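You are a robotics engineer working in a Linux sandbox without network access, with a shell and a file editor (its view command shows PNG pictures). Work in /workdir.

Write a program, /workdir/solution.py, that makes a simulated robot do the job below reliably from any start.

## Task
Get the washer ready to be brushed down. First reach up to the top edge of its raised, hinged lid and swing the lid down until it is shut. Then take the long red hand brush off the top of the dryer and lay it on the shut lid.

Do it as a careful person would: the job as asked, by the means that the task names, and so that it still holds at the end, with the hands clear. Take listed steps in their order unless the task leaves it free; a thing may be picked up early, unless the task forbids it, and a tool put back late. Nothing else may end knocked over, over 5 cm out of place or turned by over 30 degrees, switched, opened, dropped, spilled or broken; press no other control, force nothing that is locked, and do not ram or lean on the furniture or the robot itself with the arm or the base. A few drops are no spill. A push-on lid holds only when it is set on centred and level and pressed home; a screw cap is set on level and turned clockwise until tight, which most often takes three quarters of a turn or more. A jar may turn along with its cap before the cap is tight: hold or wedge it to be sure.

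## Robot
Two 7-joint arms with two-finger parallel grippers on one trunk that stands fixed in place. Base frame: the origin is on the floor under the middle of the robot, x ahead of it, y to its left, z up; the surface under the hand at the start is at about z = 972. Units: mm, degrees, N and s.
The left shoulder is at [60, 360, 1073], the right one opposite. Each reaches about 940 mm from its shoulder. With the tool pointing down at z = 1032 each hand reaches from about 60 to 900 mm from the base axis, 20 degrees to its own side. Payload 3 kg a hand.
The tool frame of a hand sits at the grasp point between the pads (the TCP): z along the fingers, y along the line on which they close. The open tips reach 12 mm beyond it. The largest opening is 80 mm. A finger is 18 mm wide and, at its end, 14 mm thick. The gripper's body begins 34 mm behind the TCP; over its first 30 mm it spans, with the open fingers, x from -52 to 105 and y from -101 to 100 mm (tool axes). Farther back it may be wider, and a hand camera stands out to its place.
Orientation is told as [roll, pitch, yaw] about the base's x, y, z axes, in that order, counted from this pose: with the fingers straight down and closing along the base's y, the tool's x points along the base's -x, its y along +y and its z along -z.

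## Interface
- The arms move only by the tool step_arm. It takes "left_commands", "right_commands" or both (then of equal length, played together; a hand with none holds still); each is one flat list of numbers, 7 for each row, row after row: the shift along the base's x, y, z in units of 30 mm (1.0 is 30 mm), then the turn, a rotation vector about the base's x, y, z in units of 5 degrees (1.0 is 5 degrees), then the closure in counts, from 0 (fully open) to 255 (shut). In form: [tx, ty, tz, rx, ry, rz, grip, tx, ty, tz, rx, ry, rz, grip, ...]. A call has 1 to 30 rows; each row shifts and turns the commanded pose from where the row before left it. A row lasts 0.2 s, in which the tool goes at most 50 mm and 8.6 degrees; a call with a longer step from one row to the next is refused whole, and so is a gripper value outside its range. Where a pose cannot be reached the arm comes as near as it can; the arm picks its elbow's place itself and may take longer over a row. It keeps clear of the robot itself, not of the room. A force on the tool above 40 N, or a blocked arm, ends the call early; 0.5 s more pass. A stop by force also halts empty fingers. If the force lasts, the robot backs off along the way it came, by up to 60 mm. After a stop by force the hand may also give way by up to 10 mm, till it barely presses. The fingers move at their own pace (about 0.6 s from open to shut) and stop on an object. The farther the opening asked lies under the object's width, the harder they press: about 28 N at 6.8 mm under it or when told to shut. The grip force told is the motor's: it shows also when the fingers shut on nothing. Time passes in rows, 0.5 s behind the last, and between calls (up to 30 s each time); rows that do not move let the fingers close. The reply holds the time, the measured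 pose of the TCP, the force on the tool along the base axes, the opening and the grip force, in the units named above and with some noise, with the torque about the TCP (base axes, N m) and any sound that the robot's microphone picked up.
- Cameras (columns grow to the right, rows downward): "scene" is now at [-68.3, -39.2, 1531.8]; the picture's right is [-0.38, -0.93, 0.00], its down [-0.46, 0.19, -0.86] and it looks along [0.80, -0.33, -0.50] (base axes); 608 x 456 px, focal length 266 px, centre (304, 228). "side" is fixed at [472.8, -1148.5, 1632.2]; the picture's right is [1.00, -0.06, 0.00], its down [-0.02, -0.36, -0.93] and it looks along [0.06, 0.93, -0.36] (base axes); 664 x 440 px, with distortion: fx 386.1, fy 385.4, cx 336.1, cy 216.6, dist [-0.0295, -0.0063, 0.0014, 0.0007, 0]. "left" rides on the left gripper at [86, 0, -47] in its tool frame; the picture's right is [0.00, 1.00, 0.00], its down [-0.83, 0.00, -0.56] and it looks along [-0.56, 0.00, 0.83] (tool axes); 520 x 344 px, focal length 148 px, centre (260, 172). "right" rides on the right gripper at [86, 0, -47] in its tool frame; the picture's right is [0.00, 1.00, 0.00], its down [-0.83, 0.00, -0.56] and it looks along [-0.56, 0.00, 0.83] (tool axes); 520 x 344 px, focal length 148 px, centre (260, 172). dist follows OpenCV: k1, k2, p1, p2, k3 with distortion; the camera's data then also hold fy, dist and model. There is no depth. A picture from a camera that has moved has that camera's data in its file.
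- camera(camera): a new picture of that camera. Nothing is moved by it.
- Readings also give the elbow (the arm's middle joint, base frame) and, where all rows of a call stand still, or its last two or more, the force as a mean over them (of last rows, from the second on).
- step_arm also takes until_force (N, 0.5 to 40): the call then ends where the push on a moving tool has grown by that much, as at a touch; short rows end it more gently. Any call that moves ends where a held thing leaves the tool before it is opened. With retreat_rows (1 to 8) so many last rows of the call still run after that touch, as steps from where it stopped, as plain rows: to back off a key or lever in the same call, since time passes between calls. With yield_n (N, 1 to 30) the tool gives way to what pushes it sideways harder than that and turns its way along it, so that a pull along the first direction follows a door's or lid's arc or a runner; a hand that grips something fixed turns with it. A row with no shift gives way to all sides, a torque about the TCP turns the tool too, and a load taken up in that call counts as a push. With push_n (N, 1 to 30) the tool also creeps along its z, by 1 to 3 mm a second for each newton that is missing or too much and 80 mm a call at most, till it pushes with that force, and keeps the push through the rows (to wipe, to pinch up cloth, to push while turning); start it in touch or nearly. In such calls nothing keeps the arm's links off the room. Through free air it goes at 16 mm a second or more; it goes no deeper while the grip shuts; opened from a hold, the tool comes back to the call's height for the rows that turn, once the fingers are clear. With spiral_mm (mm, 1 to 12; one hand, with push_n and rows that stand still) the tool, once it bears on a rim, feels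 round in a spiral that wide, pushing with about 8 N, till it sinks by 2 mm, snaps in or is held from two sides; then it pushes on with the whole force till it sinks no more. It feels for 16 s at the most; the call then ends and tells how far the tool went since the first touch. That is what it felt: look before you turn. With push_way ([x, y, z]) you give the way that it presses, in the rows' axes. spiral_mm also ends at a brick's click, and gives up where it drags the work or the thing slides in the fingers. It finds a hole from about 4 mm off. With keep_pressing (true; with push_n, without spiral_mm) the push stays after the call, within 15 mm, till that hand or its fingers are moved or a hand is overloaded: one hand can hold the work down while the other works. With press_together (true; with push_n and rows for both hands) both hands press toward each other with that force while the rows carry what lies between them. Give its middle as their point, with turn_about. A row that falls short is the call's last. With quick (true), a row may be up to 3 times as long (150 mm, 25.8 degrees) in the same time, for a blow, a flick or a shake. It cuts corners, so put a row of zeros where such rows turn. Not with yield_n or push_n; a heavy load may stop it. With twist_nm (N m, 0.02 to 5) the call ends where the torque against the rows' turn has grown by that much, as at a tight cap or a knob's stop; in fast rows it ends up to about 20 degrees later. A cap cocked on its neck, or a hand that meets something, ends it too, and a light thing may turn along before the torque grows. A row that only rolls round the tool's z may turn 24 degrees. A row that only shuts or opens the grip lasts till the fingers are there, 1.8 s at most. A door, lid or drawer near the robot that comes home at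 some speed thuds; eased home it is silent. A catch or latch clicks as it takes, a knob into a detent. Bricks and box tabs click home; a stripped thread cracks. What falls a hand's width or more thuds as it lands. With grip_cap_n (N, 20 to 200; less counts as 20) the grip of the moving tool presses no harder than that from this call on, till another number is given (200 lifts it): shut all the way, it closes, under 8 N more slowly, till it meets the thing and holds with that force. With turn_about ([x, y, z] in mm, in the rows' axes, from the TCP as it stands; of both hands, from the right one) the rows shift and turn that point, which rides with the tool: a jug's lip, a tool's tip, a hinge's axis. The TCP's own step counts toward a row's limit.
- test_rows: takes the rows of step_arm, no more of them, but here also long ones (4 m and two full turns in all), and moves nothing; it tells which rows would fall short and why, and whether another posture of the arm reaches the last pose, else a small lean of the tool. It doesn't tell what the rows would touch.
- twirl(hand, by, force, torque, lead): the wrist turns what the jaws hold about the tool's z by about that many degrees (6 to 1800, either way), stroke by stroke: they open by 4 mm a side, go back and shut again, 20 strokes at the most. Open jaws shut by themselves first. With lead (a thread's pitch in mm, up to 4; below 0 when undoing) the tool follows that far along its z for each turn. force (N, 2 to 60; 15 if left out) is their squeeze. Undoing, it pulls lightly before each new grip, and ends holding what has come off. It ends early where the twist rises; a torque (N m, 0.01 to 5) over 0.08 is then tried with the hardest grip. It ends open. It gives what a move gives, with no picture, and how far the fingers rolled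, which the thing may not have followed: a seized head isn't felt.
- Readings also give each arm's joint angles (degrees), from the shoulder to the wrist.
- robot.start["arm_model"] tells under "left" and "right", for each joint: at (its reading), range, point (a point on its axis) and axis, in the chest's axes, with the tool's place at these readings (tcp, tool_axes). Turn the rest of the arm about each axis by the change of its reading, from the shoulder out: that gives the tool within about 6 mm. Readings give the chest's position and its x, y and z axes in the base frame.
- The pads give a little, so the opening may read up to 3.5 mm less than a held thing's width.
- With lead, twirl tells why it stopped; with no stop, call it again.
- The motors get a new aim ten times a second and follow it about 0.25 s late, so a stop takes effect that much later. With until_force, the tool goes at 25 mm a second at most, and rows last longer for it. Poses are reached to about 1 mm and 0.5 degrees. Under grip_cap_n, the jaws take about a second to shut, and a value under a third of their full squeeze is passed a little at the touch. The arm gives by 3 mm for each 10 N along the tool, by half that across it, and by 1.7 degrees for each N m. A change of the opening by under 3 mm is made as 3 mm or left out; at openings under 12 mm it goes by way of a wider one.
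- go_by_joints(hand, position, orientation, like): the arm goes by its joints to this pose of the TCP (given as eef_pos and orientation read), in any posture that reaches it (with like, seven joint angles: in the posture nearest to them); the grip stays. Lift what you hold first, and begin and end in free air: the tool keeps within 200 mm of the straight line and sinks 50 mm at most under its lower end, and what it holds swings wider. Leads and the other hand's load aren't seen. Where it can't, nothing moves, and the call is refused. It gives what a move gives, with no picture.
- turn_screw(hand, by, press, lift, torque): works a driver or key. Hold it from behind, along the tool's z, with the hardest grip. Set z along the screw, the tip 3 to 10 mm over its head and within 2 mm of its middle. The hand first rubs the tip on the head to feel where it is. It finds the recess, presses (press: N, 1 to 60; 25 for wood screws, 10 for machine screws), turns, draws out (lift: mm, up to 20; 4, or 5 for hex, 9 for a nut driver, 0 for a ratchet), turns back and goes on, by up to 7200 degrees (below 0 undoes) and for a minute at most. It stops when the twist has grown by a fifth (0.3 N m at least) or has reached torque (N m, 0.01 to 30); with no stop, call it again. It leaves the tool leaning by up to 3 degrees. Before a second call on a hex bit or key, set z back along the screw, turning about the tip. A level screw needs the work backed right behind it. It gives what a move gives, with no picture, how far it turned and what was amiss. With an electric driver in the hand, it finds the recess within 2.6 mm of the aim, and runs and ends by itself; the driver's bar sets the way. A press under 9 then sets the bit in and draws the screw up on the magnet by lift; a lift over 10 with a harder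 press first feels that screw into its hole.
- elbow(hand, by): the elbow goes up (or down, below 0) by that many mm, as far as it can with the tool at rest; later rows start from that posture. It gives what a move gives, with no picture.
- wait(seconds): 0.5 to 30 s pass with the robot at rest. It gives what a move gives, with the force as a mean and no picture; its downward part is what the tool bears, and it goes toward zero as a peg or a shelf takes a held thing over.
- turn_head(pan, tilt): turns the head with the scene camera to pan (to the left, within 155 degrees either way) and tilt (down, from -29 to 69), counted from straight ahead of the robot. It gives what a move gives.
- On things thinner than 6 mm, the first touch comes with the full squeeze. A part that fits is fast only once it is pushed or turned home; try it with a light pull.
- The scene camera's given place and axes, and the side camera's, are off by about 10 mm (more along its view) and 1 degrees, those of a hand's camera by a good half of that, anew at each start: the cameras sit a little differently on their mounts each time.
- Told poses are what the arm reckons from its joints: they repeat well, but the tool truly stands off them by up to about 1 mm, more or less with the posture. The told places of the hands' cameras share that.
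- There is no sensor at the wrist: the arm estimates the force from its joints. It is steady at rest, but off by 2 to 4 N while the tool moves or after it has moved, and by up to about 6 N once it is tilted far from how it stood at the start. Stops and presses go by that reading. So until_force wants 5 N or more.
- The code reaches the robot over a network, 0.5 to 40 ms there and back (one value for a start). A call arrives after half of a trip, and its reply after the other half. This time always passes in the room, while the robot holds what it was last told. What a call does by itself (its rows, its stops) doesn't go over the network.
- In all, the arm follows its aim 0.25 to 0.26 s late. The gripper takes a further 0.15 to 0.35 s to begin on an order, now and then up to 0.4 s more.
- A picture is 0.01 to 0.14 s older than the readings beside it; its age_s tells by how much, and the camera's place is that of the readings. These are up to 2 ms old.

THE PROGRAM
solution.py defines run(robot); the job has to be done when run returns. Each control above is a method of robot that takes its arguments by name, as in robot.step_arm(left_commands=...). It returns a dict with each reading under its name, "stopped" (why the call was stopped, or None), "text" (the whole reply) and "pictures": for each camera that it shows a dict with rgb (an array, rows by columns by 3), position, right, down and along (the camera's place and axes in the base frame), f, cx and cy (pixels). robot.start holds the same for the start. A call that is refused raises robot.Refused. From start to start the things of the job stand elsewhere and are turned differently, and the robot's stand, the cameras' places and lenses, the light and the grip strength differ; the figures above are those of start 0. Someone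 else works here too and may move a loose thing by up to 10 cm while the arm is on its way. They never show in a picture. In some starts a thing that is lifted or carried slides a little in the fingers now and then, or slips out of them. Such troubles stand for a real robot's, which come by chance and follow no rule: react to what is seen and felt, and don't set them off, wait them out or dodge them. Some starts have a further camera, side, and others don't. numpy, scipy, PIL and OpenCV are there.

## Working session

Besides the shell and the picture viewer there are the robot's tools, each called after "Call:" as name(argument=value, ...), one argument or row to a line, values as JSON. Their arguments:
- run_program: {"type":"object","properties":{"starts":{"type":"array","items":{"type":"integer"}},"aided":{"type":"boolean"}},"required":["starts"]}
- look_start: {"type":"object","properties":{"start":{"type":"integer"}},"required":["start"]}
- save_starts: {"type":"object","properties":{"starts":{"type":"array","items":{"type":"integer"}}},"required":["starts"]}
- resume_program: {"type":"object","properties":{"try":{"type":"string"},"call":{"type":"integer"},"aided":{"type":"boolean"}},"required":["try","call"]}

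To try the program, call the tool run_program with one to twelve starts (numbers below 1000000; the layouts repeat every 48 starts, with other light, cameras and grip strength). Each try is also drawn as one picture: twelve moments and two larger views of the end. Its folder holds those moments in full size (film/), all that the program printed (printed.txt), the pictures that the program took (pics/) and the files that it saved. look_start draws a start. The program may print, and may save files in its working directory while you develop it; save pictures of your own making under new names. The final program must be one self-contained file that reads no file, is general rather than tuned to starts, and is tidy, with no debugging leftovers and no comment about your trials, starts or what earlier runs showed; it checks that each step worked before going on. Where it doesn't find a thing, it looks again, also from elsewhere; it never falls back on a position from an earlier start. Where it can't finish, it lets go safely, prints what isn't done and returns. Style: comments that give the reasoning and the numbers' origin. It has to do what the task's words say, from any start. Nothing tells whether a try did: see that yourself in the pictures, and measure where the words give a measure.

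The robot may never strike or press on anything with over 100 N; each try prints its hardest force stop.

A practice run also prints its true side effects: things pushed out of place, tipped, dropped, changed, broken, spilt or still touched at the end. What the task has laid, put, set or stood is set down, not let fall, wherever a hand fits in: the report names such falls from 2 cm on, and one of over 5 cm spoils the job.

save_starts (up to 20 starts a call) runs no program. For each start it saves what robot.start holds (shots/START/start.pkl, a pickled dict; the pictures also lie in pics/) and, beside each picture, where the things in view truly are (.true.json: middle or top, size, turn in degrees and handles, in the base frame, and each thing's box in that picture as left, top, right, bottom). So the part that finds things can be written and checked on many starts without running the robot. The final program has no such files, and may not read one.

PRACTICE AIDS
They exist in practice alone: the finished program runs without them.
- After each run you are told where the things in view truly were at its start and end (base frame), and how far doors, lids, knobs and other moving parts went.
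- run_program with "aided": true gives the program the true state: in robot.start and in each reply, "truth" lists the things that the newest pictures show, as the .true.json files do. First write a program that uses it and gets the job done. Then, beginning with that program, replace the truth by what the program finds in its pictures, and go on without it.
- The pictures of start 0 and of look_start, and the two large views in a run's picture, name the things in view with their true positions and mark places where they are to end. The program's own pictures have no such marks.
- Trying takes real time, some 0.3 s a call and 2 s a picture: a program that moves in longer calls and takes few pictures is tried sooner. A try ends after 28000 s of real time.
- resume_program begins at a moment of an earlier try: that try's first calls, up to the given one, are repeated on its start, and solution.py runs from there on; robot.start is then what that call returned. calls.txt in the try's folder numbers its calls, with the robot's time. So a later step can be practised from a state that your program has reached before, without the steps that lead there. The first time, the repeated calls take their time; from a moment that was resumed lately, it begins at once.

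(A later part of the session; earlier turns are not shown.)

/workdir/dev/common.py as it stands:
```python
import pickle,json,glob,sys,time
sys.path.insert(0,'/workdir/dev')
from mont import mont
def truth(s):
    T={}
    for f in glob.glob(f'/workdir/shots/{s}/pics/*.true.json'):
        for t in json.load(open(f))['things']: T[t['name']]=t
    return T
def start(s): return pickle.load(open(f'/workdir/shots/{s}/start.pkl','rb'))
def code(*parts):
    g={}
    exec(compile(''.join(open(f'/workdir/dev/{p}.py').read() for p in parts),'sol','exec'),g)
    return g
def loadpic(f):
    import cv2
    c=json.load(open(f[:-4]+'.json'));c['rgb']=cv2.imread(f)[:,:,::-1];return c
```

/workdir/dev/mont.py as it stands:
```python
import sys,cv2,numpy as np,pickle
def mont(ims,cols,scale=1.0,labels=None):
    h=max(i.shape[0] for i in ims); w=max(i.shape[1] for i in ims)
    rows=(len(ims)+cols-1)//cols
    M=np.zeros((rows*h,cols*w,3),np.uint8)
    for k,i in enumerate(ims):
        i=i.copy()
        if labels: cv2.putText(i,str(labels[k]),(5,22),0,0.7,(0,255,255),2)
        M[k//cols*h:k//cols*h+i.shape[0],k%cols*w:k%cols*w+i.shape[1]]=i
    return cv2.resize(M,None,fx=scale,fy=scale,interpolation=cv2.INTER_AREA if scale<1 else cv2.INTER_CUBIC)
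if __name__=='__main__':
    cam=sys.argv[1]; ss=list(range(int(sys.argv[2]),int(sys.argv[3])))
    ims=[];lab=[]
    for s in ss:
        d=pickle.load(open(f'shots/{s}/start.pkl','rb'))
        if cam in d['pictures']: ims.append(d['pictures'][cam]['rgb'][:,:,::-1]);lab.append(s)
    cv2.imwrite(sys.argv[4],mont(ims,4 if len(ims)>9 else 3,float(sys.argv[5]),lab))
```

Call:
run_program(
  starts=[29,27,12,25],
  aided=true,
)

```text
start 29: the program ran to its end; ended at 154 s after 87 calls; force stops 0; side effects: stain soap tipped; stain soap on the floor; stain soap was pushed out of place; stain soap was dropped, not set down; picture: runs/023_start29/film.png
truly, at the start (base frame, mm): washer lid middle [896.0, 249.0, 1189.0], turned to 92.0 degrees (shut 0.0, open 104.0); hand brush middle [818.0, -294.0, 1011.0], turned 1.0 degrees; laundry soap bar middle [650.0, -374.0, 987.0], turned -90.0 degrees
truly, at the end (base frame, mm): washer lid middle [683.0, 249.0, 985.0], turned to -0.0 degrees (shut 0.0, open 104.0); hand brush middle [818.0, -294.0, 1011.0], turned 1.0 degrees
truly, parts that move: washer lid turns from 0 (shut) to 104 (open) degrees: 92 at the start, -0 to 92 on the way, -0 at the end; washer load size dial turns from 0 (shut) to 120 (open) degrees: 60 at the start, 60 to 60 on the way, 60 at the end; dryer wrinkle care dial turns from 0 (shut) to 60 (open) degrees: 0 at the start, 0 to 0 on the way, 0 at the end; dryer heat dial turns from 0 (shut) to 120 (open) degrees: 0 at the start, 0 to 0 on the way, 0 at the end; dryer timer dial turns from 0 (shut) to 180 (open) degrees: -0 at the start, -0 to -0 on the way, -0 at the end; dryer door turns from 0 (shut) to 115 (open) degrees: 0 at the start, 0 to 0 on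 the way, -0 at the end; dryer drum turns from 0 (shut) to 360 (open) degrees: 0 at the start, 0 to 0 on the way, 0 at the end; washer start button slides from 0 (shut) to 5 (open) mm: -0 at the start, -0 to -0 on the way, -0 at the end
FAILED 0 TypeError("'NoneType' object is not subscriptable")
FAILED 1 TypeError("'NoneType' object is not subscriptable")
FAILED 2 KeyError('laundry soap bar')

start 27: the program ran to its end; ended at 98 s after 66 calls; force stops 0; side effects: stain soap tipped; stain soap on the floor; stain soap was pushed out of place; stain soap was dropped, not set down; hand brush was let fall 4 cm into its place; picture: runs/023_start27/film.png
truly, at the start (base frame, mm): washer lid middle [896.0, 249.0, 1189.0], turned to 92.0 degrees (shut 0.0, open 104.0); hand brush middle [583.0, -246.0, 1011.0], turned -174.0 degrees; laundry soap bar middle [650.0, -403.0, 987.0], turned -90.0 degrees
truly, at the end (base frame, mm): washer lid middle [683.0, 249.0, 985.0], turned to -0.0 degrees (shut 0.0, open 104.0); hand brush middle [627.0, -353.0, 990.0], turned 137.0 degrees
truly, parts that move: washer lid turns from 0 (shut) to 104 (open) degrees: 92 at the start, -0 to 92 on the way, -0 at the end; washer load size dial turns from 0 (shut) to 120 (open) degrees: 60 at the start, 60 to 60 on the way, 60 at the end; dryer wrinkle care dial turns from 0 (shut) to 60 (open) degrees: 0 at the start, 0 to 0 on the way, 0 at the end; dryer timer dial turns from 0 (shut) to 180 (open) degrees: -0 at the start, -0 to -0 on the way, -0 at the end; dryer heat dial turns from 0 (shut) to 120 (open) degrees: 0 at the start, 0 to 0 on the way, 0 at the end; dryer start button slides from 0 (shut) to 5 (open) mm: -0 at the start, -0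 to -0 on the way, -0 at the end; dryer door turns from 0 (shut) to 115 (open) degrees: 0 at the start, 0 to 0 on the way, -0 at the end; dryer drum turns from 0 (shut) to 360 (open) degrees: 0 at the start, 0 to 0 on the way, 0 at the end
FAILED 0 KeyError('laundry soap bar')
FAILED 1 KeyError('laundry soap bar')
FAILED 2 KeyError('laundry soap bar')

start 12: the program ran to its end; ended at 392 s after 230 calls; force stops 3, the hardest at 67 N; side effects: none; picture: runs/023_start12/film.png
truly, at the start (base frame, mm): washer lid middle [896.0, 249.0, 1189.0], turned to 92.0 degrees (shut 0.0, open 104.0); hand brush middle [761.0, -241.0, 1011.0], turned -92.0 degrees; laundry soap bar middle [650.0, -382.0, 987.0], turned -90.0 degrees
truly, at the end (base frame, mm): washer lid middle [683.0, 249.0, 985.0], turned to -0.0 degrees (shut 0.0, open 104.0); hand brush middle [650.0, -351.0, 1030.0], turned 46.0 degrees; laundry soap bar middle [629.0, -364.0, 987.0], turned -97.0 degrees
truly, parts that move: washer lid turns from 0 (shut) to 104 (open) degrees: 92 at the start, -0 to 92 on the way, -0 at the end; washer load size dial turns from 0 (shut) to 120 (open) degrees: 60 at the start, 60 to 60 on the way, 60 at the end; dryer wrinkle care dial turns from 0 (shut) to 60 (open) degrees: 0 at the start, 0 to 0 on the way, 0 at the end; dryer timer dial turns from 0 (shut) to 180 (open) degrees: -0 at the start, -0 to -0 on the way, -0 at the end; dryer heat dial turns from 0 (shut) to 120 (open) degrees: 0 at the start, 0 to 0 on the way, 0 at the end; dryer door turns from 0 (shut) to 115 (open) degrees: 0 at the start, 0 to 0 on the way, 0 at the end; dryer drum turns from 0 (shut) to 360 (open) degrees: 0 at the start, 0 to 0 on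 the way, 0 at the end; washer start button slides from 0 (shut) to 5 (open) mm: -0 at the start, -0 to -0 on the way, -0 at the end
FAILED 1 GiveUp('the brush did not come to lie on the lid')
FAILED 2 TypeError("'NoneType' object is not subscriptable")

start 25: the program ran to its end; ended at 104 s after 66 calls; force stops 0; side effects: stain soap tipped; stain soap on the floor; stain soap was pushed out of place; stain soap was dropped, not set down; hand brush was dropped, not set down; hand brush was let fall 7 cm into its place; picture: runs/023_start25/film.png
truly, at the start (base frame, mm): washer lid middle [846.0, 299.0, 1189.0], turned to 92.0 degrees (shut 0.0, open 104.0); hand brush middle [769.0, -307.0, 1011.0], turned 70.0 degrees; laundry soap bar middle [600.0, -357.0, 987.0], turned -90.0 degrees
truly, at the end (base frame, mm): washer lid middle [633.0, 299.0, 985.0], turned to -0.0 degrees (shut 0.0, open 104.0); hand brush middle [638.0, -340.0, 990.0], turned 147.0 degrees
truly, parts that move: washer lid turns from 0 (shut) to 104 (open) degrees: 92 at the start, -0 to 92 on the way, -0 at the end; washer start button slides from 0 (shut) to 5 (open) mm: -0 at the start, -0 to -0 on the way, -0 at the end; dryer wrinkle care dial turns from 0 (shut) to 60 (open) degrees: 0 at the start, 0 to 0 on the way, 0 at the end; dryer timer dial turns from 0 (shut) to 180 (open) degrees: -0 at the start, -0 to -0 on the way, -0 at the end; dryer heat dial turns from 0 (shut) to 120 (open) degrees: 0 at the start, 0 to 0 on the way, 0 at the end; dryer start button slides from 0 (shut) to 5 (open) mm: -0 at the start, -0 to -0 on the way, -0 at the end; dryer door turns from 0 (shut) to 115 (open) degrees: 0 at the start, 0 to 0 on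 the way, -0 at the end; dryer drum turns from 0 (shut) to 360 (open) degrees: 0 at the start, 0 to 0 on the way, 0 at the end
FAILED 0 KeyError('laundry soap bar')
FAILED 1 KeyError('laundry soap bar')
FAILED 2 KeyError('laundry soap bar')
```

```bash
cd /workdir; python3 dev/rep.py 023 | cut -c1-1500; echo; awk '/TRUTH pre/{f=1} f' runs/023_start27/log.txt | cut -c1-170 | sed -E 's/ q\[[^]]*\]//' | head -12
```

```text
start12 ang(92.40, 0.38) swing:T err3 <43.5 click> press_lid:T 
  pre [([-130, -495, 38], -92.0, 0), ([-242, -636, 14], -90.0, 0)] !!61.6 the held thing left the tool; the S669,-234,-79r180:.82 S728,-419,113r180:.88 S669,-235,-79r180:.79 S700,-407,100r180:.88 S669,-234,-79r180:.81 S699,-421,99r180:.72 S669,-234,-79r180:.79 S672,-244,-79r180:.71 F676,-252,-77r180:.60 
  dropped [([-248, -609, 56], 1.0, 166), ([-263, -617, 14], -97.0, 0)] S645,-356,4r180:.75 
  pre [([-248, -609, 56], 1.0, 166), ([-263, -617, 14], -97.0, 0)] !!139.7 the force on the tool passed its  
  ready [([-214, -534, 29], -12.0, 177), ([-263, -617, 14], -97.0, 0)] S683,-279,-12r180:.83 S673,-278,-12r180:.93 F674,-279,-12r180:.90 carry:T S683,248,33r180:.92 
  laid [([-205, -6, 49], 33.0, 177)] 
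  pre [([-205, -6, 49], 33.0, 177), ([-263, -617, 14], -97.0, 0)] !!188.7 the held thing left the tool; the S684,251,34r180:.91 S683,248,33r180:.92 F683,248,33r180:.89 
  dropped [([-248, -609, 58], 33.0, 163), ([-263, -617, 14], -97.0, 0)] S645,-355,34r180:.77 
  pre [([-248, -609, 58], 33.0, 163), ([-263, -617, 14], -97.0, 0)] !!239.0 the force on the tool passed its  
  ready [([-244, -608, 57], 36.0, 164), ([-263, -617, 14], -97.0, 0)] S654,-354,37r180:.85 S522,-440,-145:.84 S523,-440,-145:.85 S680,-329,35r180:.78 S679,-329,35r180:.78 S535,-430,-145:.86 S530,-434,-146:.86 S682,-327,35r180:.79 S683,-327,35r180:.79 S521,-440,-145:.86 S525,-437,-145:.86 S674,-334,34r180:.79 S674,-334,35r180:.79 S517,-444,-145:.84 S517,-443,-145:.85 S692,-319,35r180:.76 S692,-319,35r180:.76 S647,-355,32r180:.78 S647,-355,31r180:.79 S523,-440,-144:.84 S526,-438,-144:.84 S681,-326,35r180:.77 S684,-326,35r180:.77 S573,-423,37r-90:.67 S627,-360,28r180:.81 S649,-353,37r180:.76 F648,-352,36r180:.74 S644,-354,35r180:.83 S516,-444,-145:.83 S517,-444,-145:.83 S692,-320,35r180:.76 S692,-319,34r180:.77 S528,-436,-145:.84 S532,-433,-145:.83 S676,-331,36r180:.78 S676,-330,35r180:.79 S521,-440,-145:.85 S520,-442,-144:.85 S684,-323,36r180:.77 S685,-325,35r180:.78 S522,-441,-144:.86 
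  FAILED GiveUp('the brush did not come to lie on the lid') 
  pre [([-244, -608, 57], 36.0, 164), ([-263, -617, 14], -97.0, 0)] !!344.7 the force on the tool passed its  S668,-397,62r-90:.74 S641,-342,40r180:.74 S669,-395,62r-90:.74 S644,-339,40r180:.75 S670,-395,62r-90:.75 S645,-337,40r180:.76 S668,-398,62r-90:.75 S513,-479,-139:.75 
  FAILED TypeError("'NoneType' object is not subscriptable")
start25 ang(92.20, 0.37) swing:T err4 <43.4 click> press_lid:T 
  pre [([-74, -609, 38], 70.0, 0), ([-244, -658, 14], -90.0, 0)] <69.1 thud> S769,-303,71:.81 S768,-312,70:.91 F768,-309,70:.90 
  dropped [([-205, -641, 17], 147.0, 90)] S642,-334,147r-90:.86 
  pre [([-205, -641, 17], 147.0, 90)] 
  FAILED KeyError('laundry soap bar') 
  pre [([-205, -641, 17], 147.0, 90)] 
  FAILED KeyError('laundry soap bar') 
  pre [([-205, -641, 17], 147.0, 90)] 
  FAILED KeyError('laundry soap bar')
start27 ang(92.40, 0.46) swing:T err4 <44.5 click> press_lid:T 
  pre [([-301, -499, 39], -174.0, 0), ([-233, -655, 15], -90.0, 0)] <69.5 thud> S583,-247,-175:.91 S581,-247,-174:.93 F580,-246,-174:.92 
  dropped [([-256, -606, 18], 137.0, 90)] S632,-349,137r-90:.83 
  pre [([-256, -606, 18], 137.0, 90)] 
  FAILED KeyError('laundry soap bar') 
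  pre [([-256, -606, 18], 137.0, 90)] 
  FAILED KeyError('laundry soap bar') 
  pre [([-256, -606, 18], 137.0, 90)] 
  FAILED KeyError('laundry soap bar')
start29 ang(92.60, 0.44) swing:T err5 <44.7 click> press_lid:T 
  pre [([-64, -544, 39], 1.0, 0), ([-232, -626, 15], -90.0, 0)] <64.3 thud> !!64.3 the held thing left the tool; the S869,-344,9r-90:.77 S816,-294,2:.90 S870,-343,9r-90:.76 S818,-294,2:.90 S869,-343,9r-90:.77 S817,-294,2:.90 S871,-343,9r-90:.76 S817,-294,1:.90 
  FAILED TypeError("'NoneType' object is not subscriptable") 
  pre [([-64, -544, 39], 1.0, 0), ([-294, -694, 15], -108.0, 0)] <119.8 thud> S869,-344,9r-90:.78 S817,-294,1:.91 S870,-344,9r-90:.78 S817,-294,2:.90 S868,-343,10r-90:.78 S817,-294,1:.90 S870,-344,9r-90:.76 S818,-295,2:.91 
  FAILED TypeError("'NoneType' object is not subscriptable") 
  pre [([-64, -544, 39], 1.0, 0)] 
  FAILED KeyError('laundry soap bar')

TRUTH pre [([-301, -499, 39], -174.0, 0), ([-233, -655, 15], -90.0, 0)]
  57.8 right swing_to [ 650.  -403.2 1112.1] err[ 0.  -0.2  0.2] F[-0.2, -1.7, 0.6] w80.0  
  59.9 right move [ 649.6 -402.8  991.7] err[-0.4  0.2 -0.2] F[1.6, -1.4, -0.1] w80.0  
  61.2 right move [ 649.7 -402.7  991.8] err[-0.3  0.3 -0.1] F[1.4, -1.5, -0.5] w56.0  
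  66.2 right move [ 411.7 -626.9 1021.4] err[ 0.  -0.8 -0.5] F[1.1, -2.4, -1.1] w56.0  
  68.1 right move [ 411.6 -626.9  987.2] err[-0.1 -0.8  0.3] F[0.7, -1.4, -1.6] w56.0  
  69.5 right move [ 411.7 -626.9  987. ] err[ 0.  -0.8  0.1] F[1.2, -1.6, -0.8] w80.0  ['heard: thud']
  71.0 right move [ 411.1 -626.  1136.9] err[-0.6  0.1 -0. ] F[0.9, -0.8, -0.2] w80.0  
  73.3 right swing_to [ 484.5  -76.4 1274. ] err[-0.4  0.2  0.1] F[2.3, -1.4, -0.1] w80.0  
find_mount -> ([ -5.6  -9.6 -13.4   0.    0.    0. ], 0.68) [0.2s]
search_brush -> (B([ 583.4 -247.   971.9],-175.0,0), 0.91) [0.6s]
plan_move -> (([ 548.5 -250.  1022.9], [0. 0. 5.], [0. 0. 5.], 36, 80.00), (([ 548.5 -250.  1067.9], [0. 0. 5.]), ([ 548.5 -250.  1067.9], [0. 0. 5.]), ([ 548.5 -250.  10
```

View /workdir/runs/023_start12/film.png

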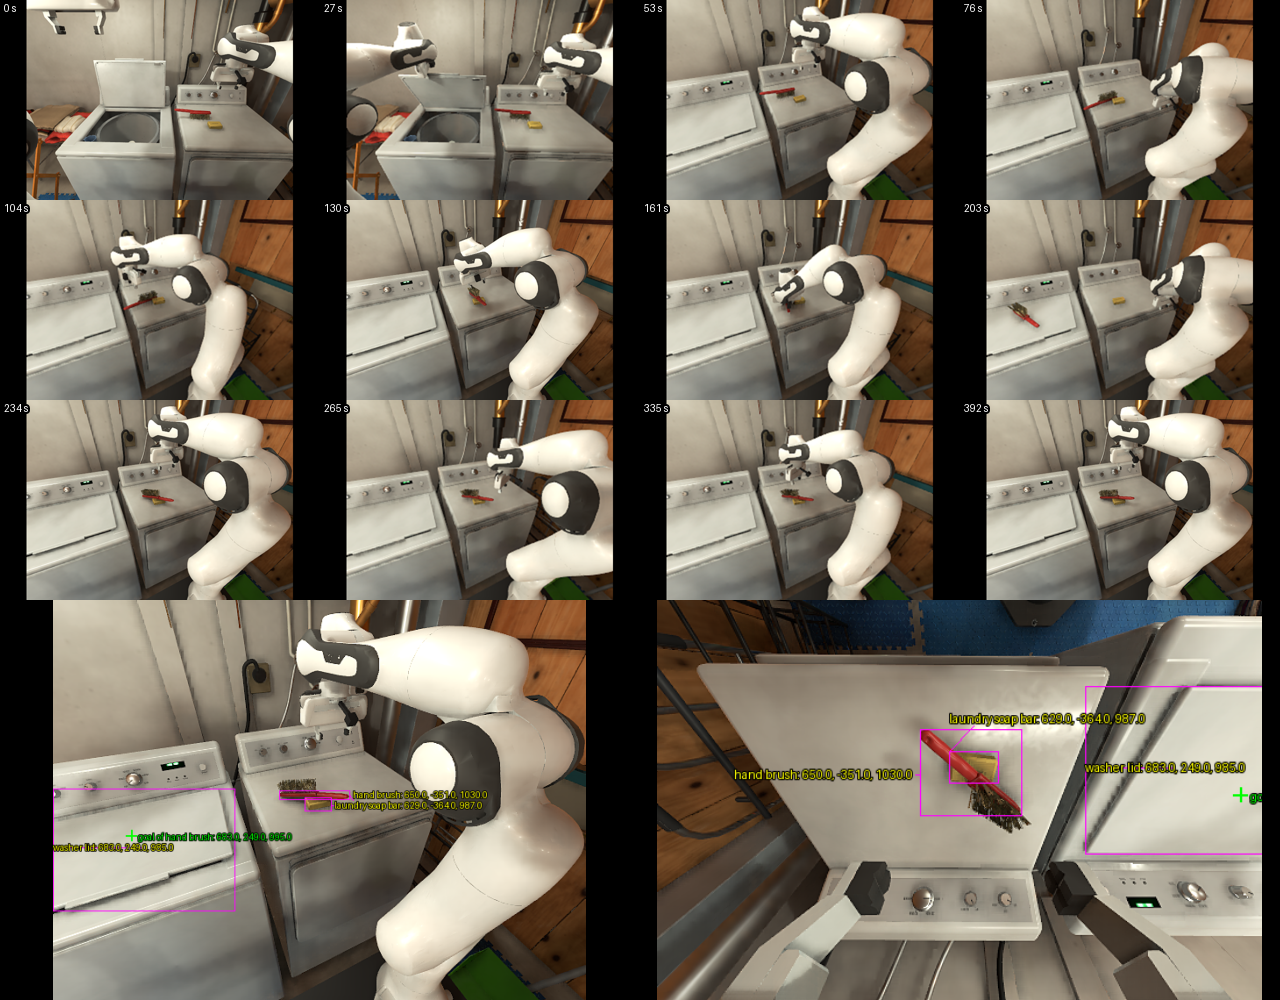

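```bash
cd /workdir; cat > dev/t15.py <<'E'
from common import *
import numpy as np,re,cv2,json
g=code('p1_motion','p2_view','p3_washer','p4_brush','p5_lid','p6_job')
ims=[];names=[]
for d in sys.argv[1:]:
    d,k=d.split(':')
    fs=sorted(glob.glob(f'/workdir/runs/{d}/pics/*_right.png'))
    f=fs[int(k)]
    v=g['View'](loadpic(f))
    r,gr,b=np.moveaxis(cv2.GaussianBlur(v.rgb,(0,0),1),-1,0)
    s=(gr-b)/(gr+10)*(r-gr<0.3*r)
    im=cv2.imread(f)
    c=im//2
    for t,col in((0.25,(255,0,0)),(0.33,(0,255,0)),(0.41,(0,255,255)),(0.5,(0,0,255))): c[s>t]=col
    ims+=[im,c];names+=[d[4:]+' '+k,'']
cv2.imwrite('/workdir/dev/m1.png',mont(ims,4,0.7,names))
E
ls runs/023_start12/pics/*_right.png | wc -l; python3 dev/t15.py 022_start29:5 023_start12:-25 023_start12:-26 023_start25:-1 023_start27:-1 020_start0:8 020_start3:8 020_start1:8 019_start16:4 019_start8:4
```

```text
78
```

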